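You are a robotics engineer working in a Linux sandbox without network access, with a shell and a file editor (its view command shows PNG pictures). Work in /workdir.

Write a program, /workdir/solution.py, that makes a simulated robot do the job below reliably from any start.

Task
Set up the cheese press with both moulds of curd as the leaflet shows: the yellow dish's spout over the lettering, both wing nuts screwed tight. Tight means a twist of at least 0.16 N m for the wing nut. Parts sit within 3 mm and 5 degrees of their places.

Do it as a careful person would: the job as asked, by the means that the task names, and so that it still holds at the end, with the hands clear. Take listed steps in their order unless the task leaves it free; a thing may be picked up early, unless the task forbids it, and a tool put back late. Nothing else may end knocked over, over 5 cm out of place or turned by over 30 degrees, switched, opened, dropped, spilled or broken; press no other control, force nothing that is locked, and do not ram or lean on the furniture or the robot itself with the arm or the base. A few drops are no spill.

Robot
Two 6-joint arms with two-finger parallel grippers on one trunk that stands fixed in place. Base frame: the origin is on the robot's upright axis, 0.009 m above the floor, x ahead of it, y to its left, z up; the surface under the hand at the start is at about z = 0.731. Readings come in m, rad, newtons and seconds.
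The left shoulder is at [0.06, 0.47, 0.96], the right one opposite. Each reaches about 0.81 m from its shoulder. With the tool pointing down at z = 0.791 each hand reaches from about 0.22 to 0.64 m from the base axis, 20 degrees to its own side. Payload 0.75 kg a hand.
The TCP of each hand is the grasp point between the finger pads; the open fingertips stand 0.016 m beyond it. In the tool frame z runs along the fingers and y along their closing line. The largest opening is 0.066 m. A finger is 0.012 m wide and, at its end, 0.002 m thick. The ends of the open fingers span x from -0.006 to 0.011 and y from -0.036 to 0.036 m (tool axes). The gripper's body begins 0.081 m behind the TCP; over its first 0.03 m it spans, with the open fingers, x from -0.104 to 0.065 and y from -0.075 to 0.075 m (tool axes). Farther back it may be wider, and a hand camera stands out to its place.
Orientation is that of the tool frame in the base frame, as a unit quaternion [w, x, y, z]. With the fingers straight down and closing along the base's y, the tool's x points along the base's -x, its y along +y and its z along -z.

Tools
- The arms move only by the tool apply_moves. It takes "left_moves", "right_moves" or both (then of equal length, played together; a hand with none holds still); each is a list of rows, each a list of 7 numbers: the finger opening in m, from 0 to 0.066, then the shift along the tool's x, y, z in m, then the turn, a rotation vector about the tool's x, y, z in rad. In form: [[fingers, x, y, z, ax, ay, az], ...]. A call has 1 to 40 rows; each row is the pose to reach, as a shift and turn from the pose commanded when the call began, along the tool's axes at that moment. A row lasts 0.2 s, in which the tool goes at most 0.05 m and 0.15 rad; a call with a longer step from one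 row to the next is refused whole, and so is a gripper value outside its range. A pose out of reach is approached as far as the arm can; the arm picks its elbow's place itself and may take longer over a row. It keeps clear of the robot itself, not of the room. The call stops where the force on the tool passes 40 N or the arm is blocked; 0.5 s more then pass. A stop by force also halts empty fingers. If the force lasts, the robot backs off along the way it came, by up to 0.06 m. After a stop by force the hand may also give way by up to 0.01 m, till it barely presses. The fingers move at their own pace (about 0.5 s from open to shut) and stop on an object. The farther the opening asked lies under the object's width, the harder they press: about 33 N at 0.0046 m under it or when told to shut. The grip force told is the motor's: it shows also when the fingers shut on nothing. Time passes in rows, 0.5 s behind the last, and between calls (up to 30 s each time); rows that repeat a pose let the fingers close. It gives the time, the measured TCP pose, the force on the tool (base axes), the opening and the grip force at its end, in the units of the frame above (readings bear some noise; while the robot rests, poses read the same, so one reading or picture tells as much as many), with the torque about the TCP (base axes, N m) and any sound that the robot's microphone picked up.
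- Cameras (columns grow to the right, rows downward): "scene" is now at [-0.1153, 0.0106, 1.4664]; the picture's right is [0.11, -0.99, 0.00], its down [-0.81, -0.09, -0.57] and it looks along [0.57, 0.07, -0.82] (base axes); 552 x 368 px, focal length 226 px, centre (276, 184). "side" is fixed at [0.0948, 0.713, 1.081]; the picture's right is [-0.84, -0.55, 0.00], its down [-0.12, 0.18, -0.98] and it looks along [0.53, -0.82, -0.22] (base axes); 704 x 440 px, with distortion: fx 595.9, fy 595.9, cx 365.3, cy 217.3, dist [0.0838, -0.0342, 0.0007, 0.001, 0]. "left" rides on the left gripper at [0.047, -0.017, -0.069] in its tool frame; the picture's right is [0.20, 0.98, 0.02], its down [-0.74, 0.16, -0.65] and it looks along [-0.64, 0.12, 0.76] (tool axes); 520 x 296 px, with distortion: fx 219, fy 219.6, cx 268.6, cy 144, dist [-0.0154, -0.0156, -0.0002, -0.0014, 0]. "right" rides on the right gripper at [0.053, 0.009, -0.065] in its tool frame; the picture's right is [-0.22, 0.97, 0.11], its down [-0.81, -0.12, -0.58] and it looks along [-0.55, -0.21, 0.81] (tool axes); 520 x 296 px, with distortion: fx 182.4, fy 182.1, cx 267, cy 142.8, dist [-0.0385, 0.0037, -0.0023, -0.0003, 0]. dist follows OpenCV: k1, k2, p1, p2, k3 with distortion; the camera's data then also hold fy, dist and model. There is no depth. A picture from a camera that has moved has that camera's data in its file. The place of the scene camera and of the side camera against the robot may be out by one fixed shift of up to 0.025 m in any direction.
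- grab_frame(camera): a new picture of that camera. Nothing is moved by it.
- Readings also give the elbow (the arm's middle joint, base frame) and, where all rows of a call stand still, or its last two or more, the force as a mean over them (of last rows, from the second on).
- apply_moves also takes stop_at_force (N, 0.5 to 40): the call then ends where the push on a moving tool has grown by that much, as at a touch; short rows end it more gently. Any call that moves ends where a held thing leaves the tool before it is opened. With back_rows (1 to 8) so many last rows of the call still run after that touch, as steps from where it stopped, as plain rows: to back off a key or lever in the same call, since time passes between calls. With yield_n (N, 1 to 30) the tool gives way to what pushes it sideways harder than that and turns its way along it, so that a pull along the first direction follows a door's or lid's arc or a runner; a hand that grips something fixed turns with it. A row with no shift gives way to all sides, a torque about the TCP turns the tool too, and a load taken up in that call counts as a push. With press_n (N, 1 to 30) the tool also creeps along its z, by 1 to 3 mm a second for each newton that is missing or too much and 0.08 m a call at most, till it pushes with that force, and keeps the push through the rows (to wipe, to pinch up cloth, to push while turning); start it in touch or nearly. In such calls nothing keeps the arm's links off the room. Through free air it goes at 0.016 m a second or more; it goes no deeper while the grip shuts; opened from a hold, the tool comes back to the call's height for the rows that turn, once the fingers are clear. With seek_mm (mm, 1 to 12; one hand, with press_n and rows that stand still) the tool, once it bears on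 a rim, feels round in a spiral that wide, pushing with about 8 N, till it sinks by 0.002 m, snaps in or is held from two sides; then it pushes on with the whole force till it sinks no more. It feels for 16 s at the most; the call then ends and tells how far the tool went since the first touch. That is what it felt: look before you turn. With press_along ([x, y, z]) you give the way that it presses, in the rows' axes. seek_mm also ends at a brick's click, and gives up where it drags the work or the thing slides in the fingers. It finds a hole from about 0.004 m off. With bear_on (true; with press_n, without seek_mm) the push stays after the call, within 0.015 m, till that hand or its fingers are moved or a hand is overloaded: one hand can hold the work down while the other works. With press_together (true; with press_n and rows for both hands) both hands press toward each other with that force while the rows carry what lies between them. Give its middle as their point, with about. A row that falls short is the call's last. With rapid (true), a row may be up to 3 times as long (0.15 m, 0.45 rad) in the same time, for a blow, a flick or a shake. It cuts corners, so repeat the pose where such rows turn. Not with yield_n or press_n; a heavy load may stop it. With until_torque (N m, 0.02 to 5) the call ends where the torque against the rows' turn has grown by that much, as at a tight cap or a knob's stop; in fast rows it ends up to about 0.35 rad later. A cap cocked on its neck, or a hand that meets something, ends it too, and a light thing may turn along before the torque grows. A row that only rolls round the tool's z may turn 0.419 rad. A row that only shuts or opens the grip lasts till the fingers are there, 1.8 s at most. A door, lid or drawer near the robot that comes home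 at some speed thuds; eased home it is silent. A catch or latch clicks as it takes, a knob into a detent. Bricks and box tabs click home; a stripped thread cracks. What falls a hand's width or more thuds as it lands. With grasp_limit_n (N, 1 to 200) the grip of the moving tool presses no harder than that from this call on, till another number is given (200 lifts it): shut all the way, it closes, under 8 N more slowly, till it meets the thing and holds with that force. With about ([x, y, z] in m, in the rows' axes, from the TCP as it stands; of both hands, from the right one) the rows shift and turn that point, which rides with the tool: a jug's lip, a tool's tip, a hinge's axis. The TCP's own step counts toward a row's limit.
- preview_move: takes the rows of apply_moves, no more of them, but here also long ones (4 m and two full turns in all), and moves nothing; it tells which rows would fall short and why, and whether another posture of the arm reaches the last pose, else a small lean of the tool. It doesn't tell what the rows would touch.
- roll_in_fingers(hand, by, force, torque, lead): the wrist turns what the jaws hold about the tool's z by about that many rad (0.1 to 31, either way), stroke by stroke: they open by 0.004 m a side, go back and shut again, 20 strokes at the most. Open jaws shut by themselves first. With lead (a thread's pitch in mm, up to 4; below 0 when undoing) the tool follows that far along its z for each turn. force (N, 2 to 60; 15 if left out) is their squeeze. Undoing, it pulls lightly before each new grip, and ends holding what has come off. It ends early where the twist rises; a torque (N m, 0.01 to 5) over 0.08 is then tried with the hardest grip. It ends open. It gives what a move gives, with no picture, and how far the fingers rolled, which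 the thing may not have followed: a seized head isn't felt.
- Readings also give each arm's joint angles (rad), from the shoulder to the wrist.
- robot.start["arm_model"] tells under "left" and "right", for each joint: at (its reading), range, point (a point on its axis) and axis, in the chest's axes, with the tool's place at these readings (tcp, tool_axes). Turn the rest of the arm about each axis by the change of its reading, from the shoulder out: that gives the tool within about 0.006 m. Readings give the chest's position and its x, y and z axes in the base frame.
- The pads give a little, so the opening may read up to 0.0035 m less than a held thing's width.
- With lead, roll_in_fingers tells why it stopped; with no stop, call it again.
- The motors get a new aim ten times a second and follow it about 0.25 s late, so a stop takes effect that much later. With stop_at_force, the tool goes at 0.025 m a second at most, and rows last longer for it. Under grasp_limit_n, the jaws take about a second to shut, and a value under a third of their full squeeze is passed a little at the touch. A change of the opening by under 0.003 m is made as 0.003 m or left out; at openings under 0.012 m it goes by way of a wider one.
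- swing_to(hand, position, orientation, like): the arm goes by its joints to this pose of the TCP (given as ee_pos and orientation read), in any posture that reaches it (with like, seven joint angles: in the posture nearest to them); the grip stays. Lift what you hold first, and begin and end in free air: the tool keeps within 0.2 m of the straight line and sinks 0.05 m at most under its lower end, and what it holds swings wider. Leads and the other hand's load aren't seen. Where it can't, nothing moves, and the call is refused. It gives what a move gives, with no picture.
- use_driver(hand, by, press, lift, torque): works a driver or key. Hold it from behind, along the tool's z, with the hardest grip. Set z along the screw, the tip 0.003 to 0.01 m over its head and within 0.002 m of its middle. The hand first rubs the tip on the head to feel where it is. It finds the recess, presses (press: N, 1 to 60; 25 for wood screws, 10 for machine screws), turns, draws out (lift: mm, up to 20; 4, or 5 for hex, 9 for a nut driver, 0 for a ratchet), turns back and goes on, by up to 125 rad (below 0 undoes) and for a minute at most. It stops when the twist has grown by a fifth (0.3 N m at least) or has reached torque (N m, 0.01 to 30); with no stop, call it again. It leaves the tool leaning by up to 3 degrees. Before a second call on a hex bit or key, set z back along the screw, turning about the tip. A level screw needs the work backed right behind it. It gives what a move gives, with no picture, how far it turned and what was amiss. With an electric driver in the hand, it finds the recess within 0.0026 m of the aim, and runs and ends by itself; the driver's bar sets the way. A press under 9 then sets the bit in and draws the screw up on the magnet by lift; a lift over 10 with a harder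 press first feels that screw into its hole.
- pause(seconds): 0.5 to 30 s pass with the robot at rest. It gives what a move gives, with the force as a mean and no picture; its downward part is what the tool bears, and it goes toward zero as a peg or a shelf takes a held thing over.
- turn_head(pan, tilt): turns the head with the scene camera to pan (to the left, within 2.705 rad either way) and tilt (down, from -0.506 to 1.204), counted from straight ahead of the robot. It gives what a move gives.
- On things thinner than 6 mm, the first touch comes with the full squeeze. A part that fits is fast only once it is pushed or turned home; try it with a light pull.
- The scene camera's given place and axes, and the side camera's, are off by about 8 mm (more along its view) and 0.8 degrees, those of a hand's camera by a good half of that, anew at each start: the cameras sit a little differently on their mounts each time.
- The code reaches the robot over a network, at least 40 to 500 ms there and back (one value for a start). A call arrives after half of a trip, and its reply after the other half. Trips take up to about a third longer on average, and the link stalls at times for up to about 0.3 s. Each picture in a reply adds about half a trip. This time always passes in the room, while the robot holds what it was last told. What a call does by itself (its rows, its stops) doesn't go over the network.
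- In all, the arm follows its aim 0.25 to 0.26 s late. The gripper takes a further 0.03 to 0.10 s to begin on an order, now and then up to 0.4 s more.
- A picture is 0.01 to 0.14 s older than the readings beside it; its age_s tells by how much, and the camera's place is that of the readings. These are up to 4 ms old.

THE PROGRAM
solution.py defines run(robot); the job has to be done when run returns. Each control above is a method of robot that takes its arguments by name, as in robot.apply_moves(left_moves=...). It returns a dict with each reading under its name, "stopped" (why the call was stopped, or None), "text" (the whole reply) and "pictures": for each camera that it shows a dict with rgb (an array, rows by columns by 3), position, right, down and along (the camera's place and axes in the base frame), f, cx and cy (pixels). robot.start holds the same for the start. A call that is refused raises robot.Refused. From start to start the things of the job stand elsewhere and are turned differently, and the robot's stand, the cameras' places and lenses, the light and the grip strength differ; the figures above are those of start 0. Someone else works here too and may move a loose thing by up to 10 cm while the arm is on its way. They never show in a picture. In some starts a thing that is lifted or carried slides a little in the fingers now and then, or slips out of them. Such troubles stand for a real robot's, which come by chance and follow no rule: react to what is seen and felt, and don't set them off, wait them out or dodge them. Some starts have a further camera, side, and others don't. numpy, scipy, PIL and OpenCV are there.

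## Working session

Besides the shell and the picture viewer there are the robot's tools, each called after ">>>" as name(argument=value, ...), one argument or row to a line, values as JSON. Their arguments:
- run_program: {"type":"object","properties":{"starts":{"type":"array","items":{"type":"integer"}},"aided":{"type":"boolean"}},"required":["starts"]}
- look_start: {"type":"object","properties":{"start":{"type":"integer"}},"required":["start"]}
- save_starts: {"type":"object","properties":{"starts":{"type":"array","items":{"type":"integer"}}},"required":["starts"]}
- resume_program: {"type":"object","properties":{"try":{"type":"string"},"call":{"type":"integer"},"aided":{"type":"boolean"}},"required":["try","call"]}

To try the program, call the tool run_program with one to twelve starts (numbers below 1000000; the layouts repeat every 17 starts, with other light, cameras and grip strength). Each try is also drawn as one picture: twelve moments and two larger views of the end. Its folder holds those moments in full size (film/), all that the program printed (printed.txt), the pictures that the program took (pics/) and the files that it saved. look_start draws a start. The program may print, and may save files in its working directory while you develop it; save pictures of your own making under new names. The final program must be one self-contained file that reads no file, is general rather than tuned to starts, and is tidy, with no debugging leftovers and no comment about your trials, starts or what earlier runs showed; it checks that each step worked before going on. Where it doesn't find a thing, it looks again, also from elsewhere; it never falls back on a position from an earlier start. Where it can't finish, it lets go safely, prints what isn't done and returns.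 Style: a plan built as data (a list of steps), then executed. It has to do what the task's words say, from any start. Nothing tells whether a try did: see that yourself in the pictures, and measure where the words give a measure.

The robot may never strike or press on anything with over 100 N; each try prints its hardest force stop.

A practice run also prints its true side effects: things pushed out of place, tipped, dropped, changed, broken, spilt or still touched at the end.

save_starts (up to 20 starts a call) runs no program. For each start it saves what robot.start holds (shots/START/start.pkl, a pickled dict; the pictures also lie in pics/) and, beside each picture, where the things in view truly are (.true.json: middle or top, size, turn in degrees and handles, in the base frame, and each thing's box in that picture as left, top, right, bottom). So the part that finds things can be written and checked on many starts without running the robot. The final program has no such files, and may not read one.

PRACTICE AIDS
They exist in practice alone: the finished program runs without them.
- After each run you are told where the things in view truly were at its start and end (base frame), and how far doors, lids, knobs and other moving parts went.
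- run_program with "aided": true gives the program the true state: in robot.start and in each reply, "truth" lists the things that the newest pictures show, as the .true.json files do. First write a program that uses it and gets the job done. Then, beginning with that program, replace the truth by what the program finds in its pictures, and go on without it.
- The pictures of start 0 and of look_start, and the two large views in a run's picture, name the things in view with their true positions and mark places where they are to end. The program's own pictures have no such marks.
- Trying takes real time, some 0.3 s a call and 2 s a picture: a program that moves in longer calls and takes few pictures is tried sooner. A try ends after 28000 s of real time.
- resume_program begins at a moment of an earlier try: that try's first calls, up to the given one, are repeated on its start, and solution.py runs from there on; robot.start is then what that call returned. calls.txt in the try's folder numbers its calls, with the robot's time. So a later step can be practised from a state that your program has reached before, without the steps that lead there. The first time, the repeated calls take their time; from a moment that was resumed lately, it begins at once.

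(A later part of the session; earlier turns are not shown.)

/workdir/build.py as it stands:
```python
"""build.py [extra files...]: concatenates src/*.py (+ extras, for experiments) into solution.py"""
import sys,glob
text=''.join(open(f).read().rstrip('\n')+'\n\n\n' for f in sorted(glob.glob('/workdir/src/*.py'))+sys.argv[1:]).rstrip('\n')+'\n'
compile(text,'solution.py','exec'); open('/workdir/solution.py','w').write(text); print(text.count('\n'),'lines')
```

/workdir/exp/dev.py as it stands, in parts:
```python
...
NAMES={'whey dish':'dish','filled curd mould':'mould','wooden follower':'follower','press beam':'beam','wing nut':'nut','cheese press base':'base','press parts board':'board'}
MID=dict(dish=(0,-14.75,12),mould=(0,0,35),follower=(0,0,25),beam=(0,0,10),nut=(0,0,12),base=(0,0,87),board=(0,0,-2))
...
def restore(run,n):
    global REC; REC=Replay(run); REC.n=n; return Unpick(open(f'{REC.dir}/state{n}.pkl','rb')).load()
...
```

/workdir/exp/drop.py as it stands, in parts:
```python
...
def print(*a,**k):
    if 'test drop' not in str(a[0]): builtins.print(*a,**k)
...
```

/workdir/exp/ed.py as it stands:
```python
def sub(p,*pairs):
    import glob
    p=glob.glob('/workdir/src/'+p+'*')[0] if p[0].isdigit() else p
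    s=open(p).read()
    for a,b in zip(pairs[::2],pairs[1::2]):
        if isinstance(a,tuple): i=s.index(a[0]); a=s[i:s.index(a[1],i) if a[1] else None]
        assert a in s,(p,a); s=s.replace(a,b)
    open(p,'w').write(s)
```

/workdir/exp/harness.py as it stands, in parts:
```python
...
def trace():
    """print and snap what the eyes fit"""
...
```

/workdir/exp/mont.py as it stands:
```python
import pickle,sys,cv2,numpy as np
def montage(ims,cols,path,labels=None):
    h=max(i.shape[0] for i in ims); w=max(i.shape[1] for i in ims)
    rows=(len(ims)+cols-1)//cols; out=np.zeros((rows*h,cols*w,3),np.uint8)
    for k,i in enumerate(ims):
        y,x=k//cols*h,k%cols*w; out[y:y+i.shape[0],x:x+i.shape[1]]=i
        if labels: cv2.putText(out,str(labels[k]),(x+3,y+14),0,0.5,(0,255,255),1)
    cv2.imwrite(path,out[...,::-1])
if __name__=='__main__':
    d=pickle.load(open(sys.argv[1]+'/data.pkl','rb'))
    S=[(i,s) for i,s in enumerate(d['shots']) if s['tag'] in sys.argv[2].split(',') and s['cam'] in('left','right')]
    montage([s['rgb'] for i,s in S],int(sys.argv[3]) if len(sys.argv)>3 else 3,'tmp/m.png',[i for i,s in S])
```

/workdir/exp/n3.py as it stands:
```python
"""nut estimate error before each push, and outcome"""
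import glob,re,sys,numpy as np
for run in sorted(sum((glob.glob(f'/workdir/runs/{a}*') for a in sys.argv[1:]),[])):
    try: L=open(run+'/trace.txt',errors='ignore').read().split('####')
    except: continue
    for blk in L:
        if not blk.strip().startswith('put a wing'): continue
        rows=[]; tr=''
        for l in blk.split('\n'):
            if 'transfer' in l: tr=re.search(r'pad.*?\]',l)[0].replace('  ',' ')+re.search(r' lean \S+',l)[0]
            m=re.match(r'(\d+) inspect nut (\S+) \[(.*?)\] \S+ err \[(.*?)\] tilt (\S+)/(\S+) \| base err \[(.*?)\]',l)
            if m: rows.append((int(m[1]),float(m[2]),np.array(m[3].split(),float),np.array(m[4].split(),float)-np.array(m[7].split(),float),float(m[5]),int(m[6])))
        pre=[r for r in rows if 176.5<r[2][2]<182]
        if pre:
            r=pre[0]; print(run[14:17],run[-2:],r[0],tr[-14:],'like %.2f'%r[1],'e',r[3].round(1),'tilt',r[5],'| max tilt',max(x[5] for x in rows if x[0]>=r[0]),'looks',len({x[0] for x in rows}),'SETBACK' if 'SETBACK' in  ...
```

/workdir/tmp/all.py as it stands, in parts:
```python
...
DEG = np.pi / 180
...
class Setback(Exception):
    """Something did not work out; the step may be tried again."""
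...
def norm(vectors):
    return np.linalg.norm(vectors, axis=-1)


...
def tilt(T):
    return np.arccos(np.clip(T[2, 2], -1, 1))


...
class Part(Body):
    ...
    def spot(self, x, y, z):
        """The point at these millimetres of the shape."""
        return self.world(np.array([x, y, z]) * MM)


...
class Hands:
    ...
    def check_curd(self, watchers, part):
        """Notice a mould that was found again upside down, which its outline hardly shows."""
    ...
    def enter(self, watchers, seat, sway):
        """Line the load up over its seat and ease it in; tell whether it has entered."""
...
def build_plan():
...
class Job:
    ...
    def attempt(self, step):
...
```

```bash
cd /workdir && cat src/20_vision.py
```

```text
# -------------------------------------------------------------------- vision

SHADE = 0.88    # share of a pure change of brightness that is put down to shadow
COARSE = (10, 7, 5, 3.5, 2.5, 1.5, 1)
MEDIUM = (4, 2.8, 2, 1.4, 1, 0.7)
FINE = (2, 1.4, 1, 0.7, 0.6)
CUBE = np.array(list(product((-1, 1), repeat=3)))
DRUM = np.array([rz(angle * DEG) @ (1, 0, z) for angle in range(0, 360, 30) for z in (-1, 1)])


def camera_pose(picture):
    axes = np.array([picture["right"], picture["down"], picture["along"]]).T
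    return pose(Rotation.from_matrix(axes).as_matrix(), picture["position"])


def edge_field(image):
    """Per pixel the doubled direction of the colour edge; its length nears 1 on a clear edge."""
    image = cv2.GaussianBlur(image, (0, 0), 0.7)
    mean = cv2.blur(image, (5, 5)) + 6
    level = norm(mean)
    dx, dy = (cv2.Scharr(image, -1, *order) / 32 for order in ((1, 0), (0, 1)))
    lx, ly = (dx * mean).sum(2) / level, (dy * mean).sum(2) / level
    xx, yy = (dx * dx).sum(2) - SHADE * lx * lx, (dy * dy).sum(2) - SHADE * ly * ly
    xy = (dx * dy).sum(2) - SHADE * lx * ly
    return np.dstack([xx - yy, 2 * xy]) / (xx + yy + (1.0 + 0.007 * level) ** 2)[..., None]


def doubled(tangents):
    """What edge_field gives for edges with these unit tangents."""
    x, y = tangents[..., 0], tangents[..., 1]
    return np.stack([y * y - x * x, -2 * x * y], -1)


class View(Body):
    """An undistorted picture with its camera's pose."""

    def __init__(self, picture):
        super().__init__(camera_pose(picture))
        self.f = picture["f"]
        self.centre = np.array([picture["cx"], picture["cy"]]) - 0.5
        self.image = np.asarray(picture["rgb"], np.float32)
        self.clear = np.zeros(self.image.shape[:2], np.uint8)
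        self.clear[2:-2, 2:-2] = 1
        if picture.get("dist") is not None:
            ideal = np.array([[self.f, 0, self.centre[0]], [0, self.f, self.centre[1]], [0, 0, 1]])
            real = ideal.copy()
            real[1, 1] = picture.get("fy", self.f)
            maps = cv2.initUndistortRectifyMap(real, np.array(picture["dist"], float), None, ideal,
                                               self.clear.shape[::-1], cv2.CV_32FC1)
            self.image = cv2.remap(self.image, *maps, cv2.INTER_CUBIC,
                                   borderMode=cv2.BORDER_REPLICATE).clip(0, 255)
            self.clear &= cv2.remap(self.clear, *maps, cv2.INTER_NEAREST)
            self.clear[np.gradient(maps[0], axis=1) < 0.45] = 0

    @cached_property
    def field(self):
        return edge_field(self.image)

    def project(self, points):
        local = apply(inv(self.T), points)
        return self.centre + self.f * local[..., :2] / np.maximum(local[..., 2:], 1e-4), local

    def sees(self, pixels):
        limit = np.array(self.clear.shape[::-1]) - 1
        index = np.clip(pixels + 0.5, 0, limit).astype(int)
        return self.clear[index[..., 1], index[..., 0]] > 0

    def sample(self, pixels, layer=None):
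        return cv2.remap(self.image if layer is None else layer,
                         pixels.clip(-1e4, 1e4).astype(np.float32), None, cv2.INTER_LINEAR,
                         borderMode=cv2.BORDER_REPLICATE)

    def hide_hull(self, points):
        pixels, local = self.project(points)
        if local[:, 2].min() > 0.003:
            hull = cv2.convexHull(pixels.round().astype(np.int32))
            cv2.fillConvexPoly(self.clear, hull, 0)
            cv2.polylines(self.clear, [hull], True, 0, 5)

    def hide_balls(self, balls):
        for pixel, local, radius in zip(*self.project(balls[:, :3]), balls[:, 3]):
            if local[2] > 0.05 and np.abs(pixel).max() < 900:
                size = self.f * radius / local[2] + 2
                cv2.circle(self.clear, tuple(pixel.round().astype(int).tolist()), int(size), 0, -1)

    def moved(self, T):
        view = copy(self)
        view.T, view.clear = T, self.clear.copy()
        return view

    def without(self, parts):
        """A copy in which these parts are hidden; of the board, only its edges."""
        view = self.moved(self.T)
        for part in parts:
            if part.kind == "board":
                rim = part.world(part.shape.points - 4 * MM * UP)
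                view.hide_balls(np.insert(rim, 3, 6 * MM, axis=1))
                continue
            for centre, half, _, round_ in part.shape.solids:
                view.hide_hull(part.world(centre + half * (DRUM if round_ else CUBE)))
        return view

    def unexplained(self, parts, printed):
        """A copy in whose edge field the outlines of parts, and all of a printed one, are blanked."""
        view = copy(self)
        view.field = self.field * self.without([printed]).clear[..., None]
        for part in parts:
            half = 0.6 * part.shape.spacing * MM * self.f / norm(part.at - self.at)
            _, pixels, tangents, _ = self.outline(part, parts)
            dashes = np.stack([pixels - half * tangents, pixels + half * tangents], 1)
            cv2.polylines(view.field, list(dashes.round().astype(np.int32)), False, 0, 2)
        return view

    def outline(self, part, blockers=()):
        """The part's edge samples in sight: shape points, pixels, tangents and weights."""
        points, tangents = part.shape.edges(part.local(self.at))
        world = part.world(points)
        pixels, local = self.project(world)
        seen = np.flatnonzero(self.sees(pixels) & (local[:, 2] > 0.02))
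        for other in dict.fromkeys([part, *blockers]):
            if len(seen) and other.kind != "board":
                solid = other.shape.thickness(other.local(self.at), other.local(world[seen]))
                seen = seen[solid < 0.8 * MM]
        ahead = self.project(part.world(points[seen] + 0.01 * tangents[seen]))[0] - pixels[seen]
        length = norm(ahead) + 1e-12
        return points[seen], pixels[seen], ahead / length[:, None], np.minimum(25 * length, 1.5)

    def slopes(self, local, normals):
        """How points, given in the camera's axes, move along normals as they shift in the room."""
        slope = np.c_[normals, -(normals * local[:, :2]).sum(1) / local[:, 2]]
        return slope * self.f / local[:, 2:] @ self.T[:3, :3].T

    def information(self, part, blockers, pivot):
        """How tightly the edges in sight fix the part's shift and its turn about a pivot."""
        points, _, tangents, weights = self.outline(part, blockers)
        world = part.world(points)
        slope = self.slopes(self.project(world)[1], tangents[:, ::-1] * [-1, 1])
        slope = np.c_[slope, np.cross(world - pivot, slope)]
        return slope.T * weights @ slope

    def edges_near(self, pixels, tangents, reach):
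        """Normals, and offsets and strengths of the clearest edges along each of them."""
        normals = tangents[:, ::-1] * [-1, 1]
        steps = np.arange(-reach - 2.0, reach + 2.5)
        across = pixels[:, None] + steps[:, None] * normals[:, None]
        profile = sum(self.sample(across + k * tangents[:, None]) for k in (-1.3, 0, 1.3)) / 3
        slope = (profile[:, 2:] - profile[:, :-2]) / 2
        mean = uniform_filter1d(profile, 5, axis=1)[:, 1:-1] + 6
        level = norm(mean)
        change = (slope ** 2).sum(2) - SHADE * ((slope * mean).sum(2) / level) ** 2
        change = np.sqrt(np.maximum(change, 0))
        before, here, after = change[:, :-2], change[:, 1:-1], change[:, 2:]
        peak = (here >= before) & (here > after)
        bow = np.minimum(before - 2 * here + after, -1e-6)
        offsets = steps[2:-2] + np.where(peak, 0.5 * (before - after) / bow, 0)
        strength = peak * here / (1.2 + 0.008 * level[:, 1:-1])
        strength = np.minimum(strength ** 3 / (1 + strength ** 2), 6)
        best = np.argsort(-strength, axis=1)[:, :4]
        return normals, np.take_along_axis(offsets, best, 1), np.take_along_axis(strength, best, 1)


def likeness(views, parts, blockers=()):
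    """How well the pictures show parts at their poses: about 0 if absent, over 0.4 if there."""
    total = weight = 0.0
    for view, part in product(views, parts):
        _, pixels, tangents, weights = view.outline(part, blockers)
        if len(pixels):
            found = view.sample(pixels[None], view.field)[0]
            total += weights @ (found * doubled(tangents)).sum(1)
            weight += weights.sum()
    return total / (weight + 2)


def slid(views, part, blockers):
    """The pose along a long part's own length at which it looks most alike."""
    shifts = np.linspace(-0.8, 0.8, 161) * part.shape.radius
    return max((shifted(part.T, shift * part.T[:3, 0]) for shift in sorted(shifts, key=abs)),
               key=lambda T: likeness(views, [part.posed(T)], blockers))


def extent(views, part, blockers):
    """How much of a part's outline is in sight."""
    return sum(view.outline(part, blockers)[3].sum() for view in views)


def spread(shift, turn):
    return np.r_[np.ones(3) * shift, np.ones(3) * turn]


def anchor(body, slack, T=None, axes=None):
    """A tie that keeps a body near a pose, its present one unless given."""
    T = body.T if T is None else T
    scale = np.kron(np.eye(2), np.eye(3) if axes is None else axes.T) / slack[:, None]
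    return lambda: (scale @ twist(body.T, T), {body: scale})


def bond(part, support, slack):
    """A tie that keeps a part near the pose that it now has on its support."""
    relative, scale = inv(support.T) @ part.T, np.diag(1 / slack)

    def tie():
        goal, riding = support.T @ relative, np.eye(6)
        riding[:3, 3:] = np.cross(goal[:3, 3] - support.at, np.eye(3))
        return scale @ twist(part.T, goal), {part: scale, support: -scale @ riding}

    return tie


def edge_tie(view, part, blockers, blur):
    """A tie that draws the part's outline to the edges found near it in the picture."""
    points, pixels, tangents, weights = view.outline(part, blockers)
    if len(points) < 3:
        return None
    normals, offsets, strengths = view.edges_near(pixels, tangents, np.ceil(2.5 * blur))

    def tie():
        world = part.world(points)
        now, local = view.project(world)
        misses = offsets - ((now - pixels) * normals).sum(1)[:, None]
        pulls = strengths * np.exp(-0.5 * (misses / blur) ** 2)
        pull = pulls.sum(1) + 1e-9
        trust = np.sqrt(weights * pull / (pull + 0.5)) / (1.5 * blur)
        slope = trust[:, None] * view.slopes(local, normals)
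        return trust * (pulls * misses).sum(1) / pull, {
            part: np.c_[slope, np.cross(world - part.at, slope)],
            view: -np.c_[slope, np.cross(world - view.at, slope)],
            part.gauge: (slope * (world - part.at)).sum(1)[:, None] / part.gauge.scale}

    return tie


def adjust(views, parts, ties, blurs, blockers=()):
    """Fit the parts to the pictures, moving only what the ties name.

    A tie gives a weighted miss and its slopes by each unknown. Returns the
    covariance of each unknown.
    """
    spans, size = {}, 0
    for unknown in dict.fromkeys(unknown for tie in ties for unknown in tie()[1]):
        spans[unknown] = np.arange(size, size + unknown.size)
        size += unknown.size
    for blur in blurs:
        seen = [edge_tie(view, part, blockers, blur) for view in views for part in parts]
        for _ in range(3):
            normal, pull = np.zeros((size, size)), np.zeros(size)
            for tie in filter(None, [*ties, *seen]):
                miss, slopes = tie()
                free = [unknown for unknown in slopes if unknown in spans]
                if free:
                    index = np.concatenate([spans[unknown] for unknown in free])
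                    slope = np.hstack([slopes[unknown] for unknown in free])
                    normal[np.ix_(index, index)] += slope.T @ slope
                    pull[index] += slope.T @ miss
            change = np.linalg.solve(normal, pull)
            for unknown, index in spans.items():
                unknown.nudge(change[index])
    covariance = inv(normal)
    return {unknown: covariance[np.ix_(index, index)] for unknown, index in spans.items()}


class Sweep:
    """Looks for shapes in an area by laying the pictures flat on planes over the floor."""

    LAYER = 6 * MM

    def __init__(self, views, area, floor, cell):
        self.views, self.cell, self.fields = views, cell, {}
        grid = np.dstack(np.meshgrid(*(np.arange(low, high, cell) for low, high in area)))
        self.ground = np.dstack([grid, floor(grid)])

    def field(self, layer):
        """The edges on which the pictures agree at one height."""
        if layer not in self.fields:
            plane = self.ground + UP * layer * self.LAYER
            total, cover = np.zeros_like(plane[..., :2]), 0.3
            for view in self.views:
                pixels, local = view.project(plane)
                sharpness = view.f * self.cell * (view.at[2] - plane[..., 2]) / (local ** 2).sum(2)
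                weight = (view.sees(pixels) * (local[..., 2] > 0.02) * sharpness.clip(0, 1))
                if weight.any():
                    total += weight[..., None] * edge_field(view.sample(pixels))
                    cover = cover + weight[..., None]
            self.fields[layer] = cv2.GaussianBlur((total / cover).astype(np.float32), (0, 0), 0.9)
        return self.fields[layer]

    def scores(self, part):
        """How well the part, as seen from above, matches at each place."""
        eye = part.local(UP)
        points, tangents = part.shape.edges(eye)
        tangents = (tangents @ part.T[:3, :3].T)[:, :2]
        lengths = norm(tangents) * (part.shape.thickness(eye, points) < MM)
        marks = doubled(tangents / (norm(tangents)[:, None] + 1e-9)) * lengths[:, None]
        x, y, layers = (part.world(points) / [self.cell, self.cell, self.LAYER]).round().T.astype(int)
        border, total = max(np.abs(x).max(), np.abs(y).max()), 0
        for layer in np.unique(layers[lengths > MM / 2]):
            template = np.zeros((2 * border + 1, 2 * border + 1, 2), np.float32)
            np.add.at(template, (y + border, x + border), marks * (layers == layer)[:, None])
            padded = cv2.copyMakeBorder(self.field(layer), *[border] * 4, cv2.BORDER_CONSTANT)
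            total = total + cv2.matchTemplate(padded, template, cv2.TM_CCORR)
        return total / lengths.sum()

    def best(self, parts, count):
        """Of parts posed over the origin, copies at the likeliest places, best first."""
        scores = np.array([self.scores(part) for part in parts])
        best, which = scores.max(0), scores.argmax(0)
        ridge = 0
        for angle in np.arange(0, np.pi, 4 * DEG):
            step = (rz(angle)[:2, 0] * 0.03 / self.cell).round().astype(int)
            ridge = np.maximum(ridge, np.minimum(np.roll(best, step, (0, 1)),
                                                 np.roll(best, -step, (0, 1))))
        best -= 0.8 * ridge
        for _ in range(count):
            row, column = np.unravel_index(best.argmax(), best.shape)
            cv2.circle(best, (int(column), int(row)), round(0.02 / self.cell), -1.0, -1)
            part = parts[which[row, column]]
            yield part.posed(shifted(part.T, self.ground[row, column]))
```

```bash
cd /workdir/exp && sed -i "s/if 'transfer' in l/if '== transfer' in l/" n3.py && python n3.py 035 036 042 | cut -c1-120; grep -n -E "^(RESTING|GRIPPED|ON_STUD|WAVERING|CLEAR|[A-Z_, ]+ = .*spread)" ../src/*.py; grep -n -A28 "def fit_press" ../src/30_scene.py
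```

```text
035 47 372  14.9] lean 30 like 0.73 e [-0.9 -0.3  1.4] tilt 2 | max tilt 2 looks 4 
035 47 403  0. 4.] lean 0 like 0.77 e [2.1 0.9 2. ] tilt 1 | max tilt 1 looks 4 
035 48 399 . 4.6] lean 15 like 0.50 e [0.9 0.9 1.6] tilt 13 | max tilt 13 looks 5 
035 48 432  0. 4.] lean 0 like 0.59 e [ 0.2 -0.3  1.2] tilt 1 | max tilt 1 looks 4 
035 50 314  14.6] lean 30 like 0.69 e [-0.2 -0.7  0.8] tilt 2 | max tilt 2 looks 4 
035 50 343 0. 3.9] lean 0 like 0.63 e [-0.8 -1.1  0.7] tilt 1 | max tilt 1 looks 4 
035 51 326 . 5.1] lean 22 like 0.62 e [0.9 0.5 1.5] tilt 3 | max tilt 3 looks 4 
035 51 357 0. 4.1] lean 8 like 0.58 e [-1.5  0.8  0.8] tilt 1 | max tilt 1 looks 4 
035 55 426 . 5.1] lean 23 like 0.58 e [-0.7  0.   0.4] tilt 4 | max tilt 4 looks 4 
035 55 457 0. 3.7] lean 0 like 0.65 e [0.5 0.2 1.2] tilt 1 | max tilt 1 looks 7 
035 57 353 . 5.5] lean 30 like 0.58 e [0.2 0.  0.9] tilt 1 | max tilt 1 looks 4 
035 57 379 0. 3.8] lean 0 like 0.55 e [1.1 0.1 1.4] tilt 1 | max tilt 2 looks 4 
036 58 539  14.4] lean 52 like 0.78 e [-1.1  2.4 -0.2] tilt 1 | max tilt 4 looks 4 
036 58 571  14.4] lean 22 like 0.69 e [1.1 0.7 0.5] tilt 1 | max tilt 1 looks 4 
036 59 428 . 5.1] lean 22 like 0.74 e [-0.4  0.3  0.5] tilt 1 | max tilt 1 looks 4 
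036 59 462  0. 4.] lean 0 like 0.62 e [1.4 1.4 0.9] tilt 1 | max tilt 1 looks 4 
036 61 380  14.5] lean 52 like 0.76 e [ 0.9 -0.9 -0.7] tilt 2 | max tilt 2 looks 4 
036 62 313 . 5.1] lean 22 like 0.52 e [1.3 0.  0. ] tilt 9 | max tilt 9 looks 4 
036 62 341 0. 3.8] lean 0 like 0.65 e [0.  2.4 2.9] tilt 1 | max tilt 1 looks 4 
036 63 301  14.9] lean 30 like 0.54 e [ 1.1 -1.1  1. ] tilt 1 | max tilt 2 looks 4 
036 63 329  0. 4.] lean 0 like 0.69 e [-0.6  0.9  2.1] tilt 1 | max tilt 1 looks 4 
036 64 309  14.9] lean 30 like 0.70 e [-1.2 -0.2  0.3] tilt 1 | max tilt 1 looks 4 
036 64 338  0. 4.] lean 0 like 0.72 e [1.8 0.9 1.1] tilt 1 | max tilt 1 looks 4 
036 65 309 . 4.6] lean 15 like 0.62 e [ 1.1 -0.1  1.2] tilt 2 | max tilt 2 looks 4 
036 65 337  0. 4.] lean 0 like 0.72 e [-0.1  1.2  2.7] tilt 2 | max tilt 2 looks 4 
036 67 296  14.6] lean 30 like 0.72 e [0.9 0.6 0. ] tilt 1 | max tilt 1 looks 4 
036 67 327 0. 3.9] lean 0 like 0.68 e [0.  0.6 0.5] tilt 1 | max tilt 1 looks 4 
042 68 326 . 5.1] lean 22 like 0.67 e [1.3 1.  0.4] tilt 1 | max tilt 1 looks 4 
042 68 357 0. 4.1] lean 8 like 0.67 e [-0.8  1.3  1.1] tilt 1 | max tilt 1 looks 4 
042 69 440 . 5.8] lean 38 like 0.59 e [-1.3  0.8  0.8] tilt 6 | max tilt 6 looks 7 
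042 69 481 . 5.1] lean 22 like 0.62 e [1.7 0.6 3.9] tilt 9 | max tilt 9 looks 4 
042 70 321 0. 4.1] lean 8 like 0.62 e [-0.9 -1.  -0.3] tilt 5 | max tilt 5 looks 4 
042 70 351 0. 4.1] lean 8 like 0.67 e [ 0.7 -0.9  0.3] tilt 0 | max tilt 0 looks 4 
042 71 313 0. 3.8] lean 1 like 0.63 e [-0.3 -0.6 -0.2] tilt 1 | max tilt 1 looks 4 
042 71 344 . 4.6] lean 15 like 0.59 e [-0.4  0.1  4. ] tilt 11 | max tilt 48 looks 6 SETBACK
042 71 410 . 5.5] lean 30 like 0.72 e [-1.2  0.4  1. ] tilt 2 | max tilt 2 looks 4 
042 72 353 . 5.1] lean 22 like 0.63 e [-0.5  0.9  0.5] tilt 0 | max tilt 0 looks 4 
042 72 381 0. 3.7] lean 0 like 0.73 e [0.9 1.1 1.6] tilt 0 | max tilt 0 looks 4 
042 73 513 . 5.1] lean 23 like 0.62 e [ 1.  -0.2  1. ] tilt 2 | max tilt 2 looks 4 
042 73 539 0. 3.8] lean 0 like 0.65 e [-0.4 -0.4  1.2] tilt 2 | max tilt 3 looks 4 
042 74 349 . 5.5] lean 30 like 0.68 e [-0.7 -0.8  0.4] tilt 1 | max tilt 1 looks 4 
042 74 381 0. 3.8] lean 0 like 0.59 e [1.7 0.2 1.9] tilt 1 | max tilt 1 looks 4 
042 75 285  14.4] lean 52 like 0.76 e [-0.2 -0.3  0.4] tilt 2 | max tilt 2 looks 4 
042 76 376 . 5.1] lean 23 like 0.64 e [-0.3  0.3  0.5] tilt 0 | max tilt 1 looks 4 
042 76 449 . 14.9] lean 5 like 0.67 e [0.7 0.1 0.1] tilt 2 | max tilt 2 looks 4 
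042 77 361  14.6] lean 30 like 0.69 e [0.  0.1 0.4] tilt 1 | max tilt 1 looks 4 
042 77 392 0. 4.1] lean 7 like 0.66 e [-0.4  0.5  0.9] tilt 1 | max tilt 1 looks 4 
042 78 282  14.5] lean 52 like 0.80 e [0.3 0.  0. ] tilt 0 | max tilt 0 looks 4 
042 78 312 . 4.7] lean 15 like 0.59 e [-0.3  1.1  0.1] tilt 1 | max tilt 1 looks 4 
042 79 327 . 5.1] lean 22 like 0.56 e [0.6 0.  0.4] tilt 8 | max tilt 13 looks 4 
042 79 356 0. 3.8] lean 0 like 0.52 e [-0.5 -2.4  3.9] tilt 2 | max tilt 48 looks 4 SETBACK
042 79 539 . 4.6] lean 15 like 0.53 e [-0.6 -0.9  2.8] tilt 3 | max tilt 3 looks 4 
../src/30_scene.py:118:CLEAR = 0.72    # a likeness that needs no second opinion
../src/30_scene.py:121:RESTING = np.array([0.008, 0.008, MM, 0.005, 0.005, 0.1])
../src/30_scene.py:123:ON_STUD = np.array([0.004, 0.004, 1.5 * MM, 0.01, 0.01, 0.3])
../src/30_scene.py:124:GRIPPED = spread(2.5 * MM, 0.08)
../src/30_scene.py:125:WAVERING = spread(1.5 * MM, 0.3 * DEG)
193:    def fit_press(self, views, blurs, free=(), ties=()):
194-        """Fit the press as a whole, with any free parts at it; tell how alike it looks."""
195-        base = self.base
196-        stack = {part: base.local(part.at)[2] * self.gauge.scale
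197-                 for part in self.seated.values() if part not in (base, *free)}
198-        standing = pose(righted(base.T), [*base.at[:2], self.board.at[2]])
199-        ties = [*ties, anchor(base, RESTING, standing), *(anchor(part, GRIPPED) for part in free),
200-                *(bond(part, base, SNUG) for part in stack)]
201-        adjust(views, [base, *stack, *free], ties, blurs, self.parts)
202-        for part, height in stack.items():
203-            relative = inv(base.T) @ part.T
204-            part.T = base.T @ pose(righted(relative), [*relative[:2, 3], height])
205-        return likeness(views, [base, *stack], self.parts)
206-
207-    def lettering(self, views):
208-        """How much paler the base's near face is in the middle, where a lettered plate would be."""
209-        total = weight = 0.0
210-        for view, side in product(views, (-1, 1)):
211-            patches = [[self.base.spot(side * x, -64.4, z) for x in xs for z in (11, 15, 20)]
212-                       for xs in (range(5, 55, 2), range(80, 105))]
213-            pixels, _ = view.project(patches)
214-            if view.sees(pixels).all() and self.base.local(view.at)[1] < -0.09:
215-                middle, end = view.sample(pixels)[..., 2].mean(1) + 6
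216-                size = norm(pixels[0, 2] - pixels[0, 0]) ** 2
217-                total, weight = total + size * np.log(middle / end), weight + size
218-        return total / weight if weight else np.nan
219-
220-    def align(self, views):
221-        """Find one arm's errors roughly, trying several guesses at those of its wrist."""
```

```bash
cd /workdir/exp && cat ../tmp/p7.txt; cat c5.py; python - <<'EOF'
from ed import sub
sub('60','''                   for angle, slide in ((0, 5), (10, 0), (-10, 0), (0, 10), (22, 3), (-22, 3))
                   for roll in rolls]''','''                   for angle, slide in SLIPS for roll in rolls]''','''

class Seat:''','''# How a part may have moved in the fingers: degrees about their closing line, millimetres down.
SLIPS = [(0, 5), (10, 0), (-10, 0), (0, 10), (22, 3), (-22, 3), (42, 1), (-42, 1)]


class Seat:''')
EOF
sed -n 1,18p ../src/60_handling.py; ls ../runs/042_start7[19]/state*
```

```text
0 13 |d l8:8x0 r8:2x29|m l22:6 r15:0|m r0:0|f l38:8 r15:1|f r0:0|b r22:17x0c21|n r30:3|n r8:1|T r-50/90|T r0/180
1 12 |d l45:11x82|m r8:0|m r0:0|f l30:2|f r0:0|b r15:2x0c0|n r38:3|n r15:1|T l-35/90|T r0/180
2 12 |d l8:7x0 r8:2x0|m l53:12 r0:0|m r0:0|f r8:1|f r0:0|b r31:5x0c10|n r8:1|n r0:1|T r-15/90|T r0/180
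3 11 |d l0:4x28|m l8:0|m r15:2|f l8:1|f r15:1|b l38:11x19c0|n r30:13 l0:0|n r15:1|T l0/180|T r-20/90
4 13 |d l8:6x0 r8:1x0|m r8:0|m r0:0|f l52:5|f l38:8 r0:0|b r34:9x0c16|n r22:2|n r0:0|T r-35/90|T r0/180
5 12 |d l0:7x0 r15:2x0|m l52:5|m r0:0|f l45:3|f r0:0|b r40:21x19c16|n r30:3|n r0:0|T l-45/90|T r0/180
"""c5.py RUN n: replay one attempt with the source in tmp/src_bak5 semantics, printing all Setbacks"""
from dev import *
import dev,traceback
run,n=sys.argv[1],int(sys.argv[2])
init=Exception.__init__
def ini(s,*a): init(s,*a); print(dev.REC.n,'raise',a,[f.name for f in traceback.extract_stack()][2:-1])
Setback.__init__=ini
if 'old' in sys.argv: Arm.steady=lambda s:None
l=[l for l in open(f'/workdir/runs/{run}/trace.txt') if l.startswith(f'{n} ####')][0]
J=restore(run,n); J.attempt([p for p in build_plan() if p.words in l][0])
# ------------------------------------------------------------------- handling

# Where each kind belongs, in millimetres of the kind that guides it: distance from the middle,
# height at rest, height at which the guide begins, and the heights under which all of its foot
# is seen when it has entered and when it rests.
SEATS = {
    "dish": ("base", 0, DECK, RAIL_TOP, 39, 37.8),
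    "mould": ("dish", RING_X, DISH_FLOOR, RING_TOP, 8.3, 8),
    "follower": ("mould", 0, CURD_TOP, MOULD_TOP, 67, 58),
    "beam": ("base", 0, DECK + DISH_FLOOR + CURD_TOP + FOLLOWER_TOP, STUD_TOP, 172, 144.5),
    "nut": ("base", STUD_X, STUD_TOP - 5, STUD_TOP, 172.6, 172.6),
}
# How a part may have moved in the fingers: degrees about their closing line, millimetres down.
SLIPS = [(0, 5), (10, 0), (-10, 0), (0, 10), (22, 3), (-22, 3), (42, 1), (-42, 1)]


class Seat:
    """One place on the press; side is -1 on the left, 1 on the right and 0 in the middle."""
../runs/042_start71/state142.pkl
../runs/042_start71/state171.pkl
../runs/042_start71/state202.pkl
../runs/042_start71/state235.pkl
../runs/042_start71/state274.pkl
../runs/042_start71/state320.pkl
../runs/042_start71/state368.pkl
../runs/042_start71/state372.pkl
../runs/042_start71/state417.pkl
../runs/042_start71/state519.pkl
../runs/042_start71/state544.pkl
../runs/042_start71/state62.pkl
../runs/042_start71/state739.pkl
../runs/042_start71/state740.pkl
../runs/042_start71/state92.pkl
../runs/042_start71/state96.pkl
../runs/042_start79/state123.pkl
../runs/042_start79/state168.pkl
../runs/042_start79/state197.pkl
../runs/042_start79/state227.pkl
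../runs/042_start79/state269.pkl
../runs/042_start79/state306.pkl
../runs/042_start79/state334.pkl
../runs/042_start79/state363.pkl
../runs/042_start79/state368.pkl
../runs/042_start79/state447.pkl
../runs/042_start79/state449.pkl
../runs/042_start79/state546.pkl
../runs/042_start79/state64.pkl
../runs/042_start79/state706.pkl
../runs/042_start79/state790.pkl
../runs/042_start79/state791.pkl
```

```bash
cd /workdir/exp; cat ../tmp/p7.txt; cat > c7.py <<'EOF'
"""c7.py RUN n [last]: replay one attempt, keeping in step by pictures; prints the fits"""
from dev import *
import dev
run,n=sys.argv[1],int(sys.argv[2]); last=int(sys.argv[3])
l=[l for l in open(f'/workdir/runs/{run}/trace.txt') if l.startswith(f'{n} ####')][0]
J=restore(run,n); R=dev.REC
def tr(p):
    T=R.tape[R.n].get('truth') or []; c=p.spot(*MID[p.kind]); t=[t for t in T if NAMES.get(t['name'])==p.kind]
    if not t: return ''
    t=min(t,key=lambda t:norm(t['centre']-c)); return f"err {(c-t['centre'])*1e3} tilt {tilt(p.T)/DEG:.0f}/{t['tilt']}"
for name in ('locate','inspect'):
    def mk(old,name=name):
        def f(s,arms,part,*a):
            r=old(s,arms,part,*a); print(R.n,name,'%.2f'%r,tr(part))
            if R.n>last: sys.exit()
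            return r
        return f
    setattr(Eyes,name,mk(getattr(Eyes,name)))
J.attempt([p for p in build_plan() if p.words in l][0])
EOF
python c7.py 042_start79 334 359; python c7.py 042_start71 320 347
```

```text
0 13 |d l8:8x0 r8:2x29|m l22:6 r15:0|m r0:0|f l38:8 r15:1|f r0:0|b r22:17x0c21|n r30:3|n r8:1|T r-50/90|T r0/180
1 12 |d l45:11x82|m r8:0|m r0:0|f l30:2|f r0:0|b r15:2x0c0|n r38:3|n r15:1|T l-35/90|T r0/180
2 12 |d l8:7x0 r8:2x0|m l53:12 r0:0|m r0:0|f r8:1|f r0:0|b r31:5x0c10|n r8:1|n r0:1|T r-15/90|T r0/180
3 11 |d l0:4x28|m l8:0|m r15:2|f l8:1|f r15:1|b l38:11x19c0|n r30:13 l0:0|n r15:1|T l0/180|T r-20/90
4 13 |d l8:6x0 r8:1x0|m r8:0|m r0:0|f l52:5|f l38:8 r0:0|b r34:9x0c16|n r22:2|n r0:0|T r-35/90|T r0/180
5 12 |d l0:7x0 r15:2x0|m l52:5|m r0:0|f l45:3|f r0:0|b r40:21x19c16|n r30:3|n r0:0|T l-45/90|T r0/180
6 12 |d l0:8x0 r8:2x28|m r15:0|m r0:0|f l38:3|f r30:2|b r42:19x0c21|n r30:3|n r0:0|T l-45/90|T r0/180
7 11 |d l22:5x29|m l30:1|m r15:2|f l15:1|f r22:1|b l36:62x77c21[  0. 100.  12.] l31:5x0c10|n r53:10|n r15:7|T l-20/90|T r-20/90
8 14 |d l0:7x0 r8:2x30|m r15:0|m r0:0|f l38:2|f l52:5|b r38:26x80c0|n r0:7 l22:1|n r0:0|T l-40/90|T r0/180
9 14 |d l38:6x29|m l38:3|m l0:5 r0:0|f r15:1|f r0:0|b r30:75x113c21[-30. -20.  -6.] r40:14x0c16|n r30:8|n r8:1|T l-30/90|T r0/180
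10 10 |d l22:4x0|m r30:2|m r38:2|f l8:0|f l22:1|b l38:6x0c0|n r52:10|n r15:1|T l0/180|T r-20/90
11 13 |d l8:6x0 r8:0x0|m l38:8 r0:0|m r0:0|f l52:6|f r0:0|b r25:4x0c10|n r22:2|n r0:0|T r-30/90|T r0/180
12 11 |d l38:7x30|m l38:2|m l38:3|f r15:1|f r0:0|b r36:15x0c21|n r38:9|n r0:0|T l-25/90|T r0/180
13 13 |d r23:3x0|m r8:0|m r0:0|f l45:5|f l38:8 r0:0|b r38:17x40c0|n r30:7|n r0:0|T r-45/90|T r0/180
14 14 |d r45:12x82|m l0:5 r0:0|m r0:0|f l52:6|f r15:1|b r27:8x0c16|n r15:1|n r0:0|T r-25/90|T r0/180
15 8 |d l8:5x30|m l22:1|m r22:2|f l30:2|f r15:1|b r27:8x0c16|n r45:5|n r15:1|T l-15/90|T r-15/90
16 11 |d l0:15x0 l45:10x81|m r15:0|m r0:0|f l30:2|f l45:5|b r30:4x0c0|n r30:7|n r0:0|T l-35/90|T r0/180
338 locate 0.78 err [-2.04 -3.53  1.33] tilt 0/0
341 locate 0.73 err [-2.1  -4.06  2.29] tilt 0/0
346 locate 0.66 err [-1.7  -5.12  2.6 ] tilt 3/0
348 locate 0.53 err [-1.06 -5.69  4.93] tilt 1/3
353 inspect 0.50 err [-0.59 -6.39  4.63] tilt 1/3
353 locate 0.50 err [-0.59 -6.25  4.42] tilt 1/3
353 inspect 0.49 err [-0.6  -6.25  4.42] tilt 1/3
356 inspect 0.52 err [-1.14 -4.82  3.88] tilt 0/2
359 inspect 0.18 err [  1.51 -13.51   4.51] tilt 9/48
359 locate 0.41 err [ 0.22 -5.83  2.75] tilt 48/48
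359 inspect 0.44 err [ 0.05 -5.51  2.26] tilt 48/48
363 inspect 0.52 err [-0.66 -3.75 -0.47] tilt 48/47
324 locate 0.68 err [-3.19 -2.5   0.46] tilt 0/0
327 locate 0.70 err [-2.94 -2.33  0.9 ] tilt 0/0
331 locate 0.70 err [-2.1  -3.38  2.55] tilt 3/1
334 locate 0.74 err [-1.86 -1.14  0.05] tilt 21/4
340 inspect 0.67 err [-2.76 -2.34  3.6 ] tilt 6/18
344 inspect 0.59 err [-1.82 -2.75  4.59] tilt 1/11
347 inspect 0.23 err [-3.22 -9.31  7.42] tilt 2/48
347 locate 0.55 err [-2.35 -2.52  0.12] tilt 48/48
347 inspect 0.55 err [-2.2  -2.54  1.05] tilt 48/48
350 inspect 0.24 err [ -3.95 -10.47   9.76] tilt 45/23
```

```bash
cd /workdir/exp && python - <<'EOF'
from ed import sub
sub('45','''"nut": [(0, 0, 4, 0, 19, 0), (0, 0, 15, 90, 50, 3)],''','''"nut": [(0, 0, 14, 90, 50, 0), (0, 0, 4, 0, 19, 2.5)],''')
sub('60','''            self.check_curd(watchers, part)
            if self.enter(''','''            self.check_curd(watchers, part)
            if tilt(part.T) > 20 * DEG:
                raise Setback(f"the {part.kind} has turned in the fingers")
            if self.enter(''')
EOF
cd .. && python build.py exp/harness.py exp/full.py; df -h . | tail -1; du -sh runs
```

```text
2612 lines
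/dev/vda        252G   22G   60G  27% /
18G	runs
```

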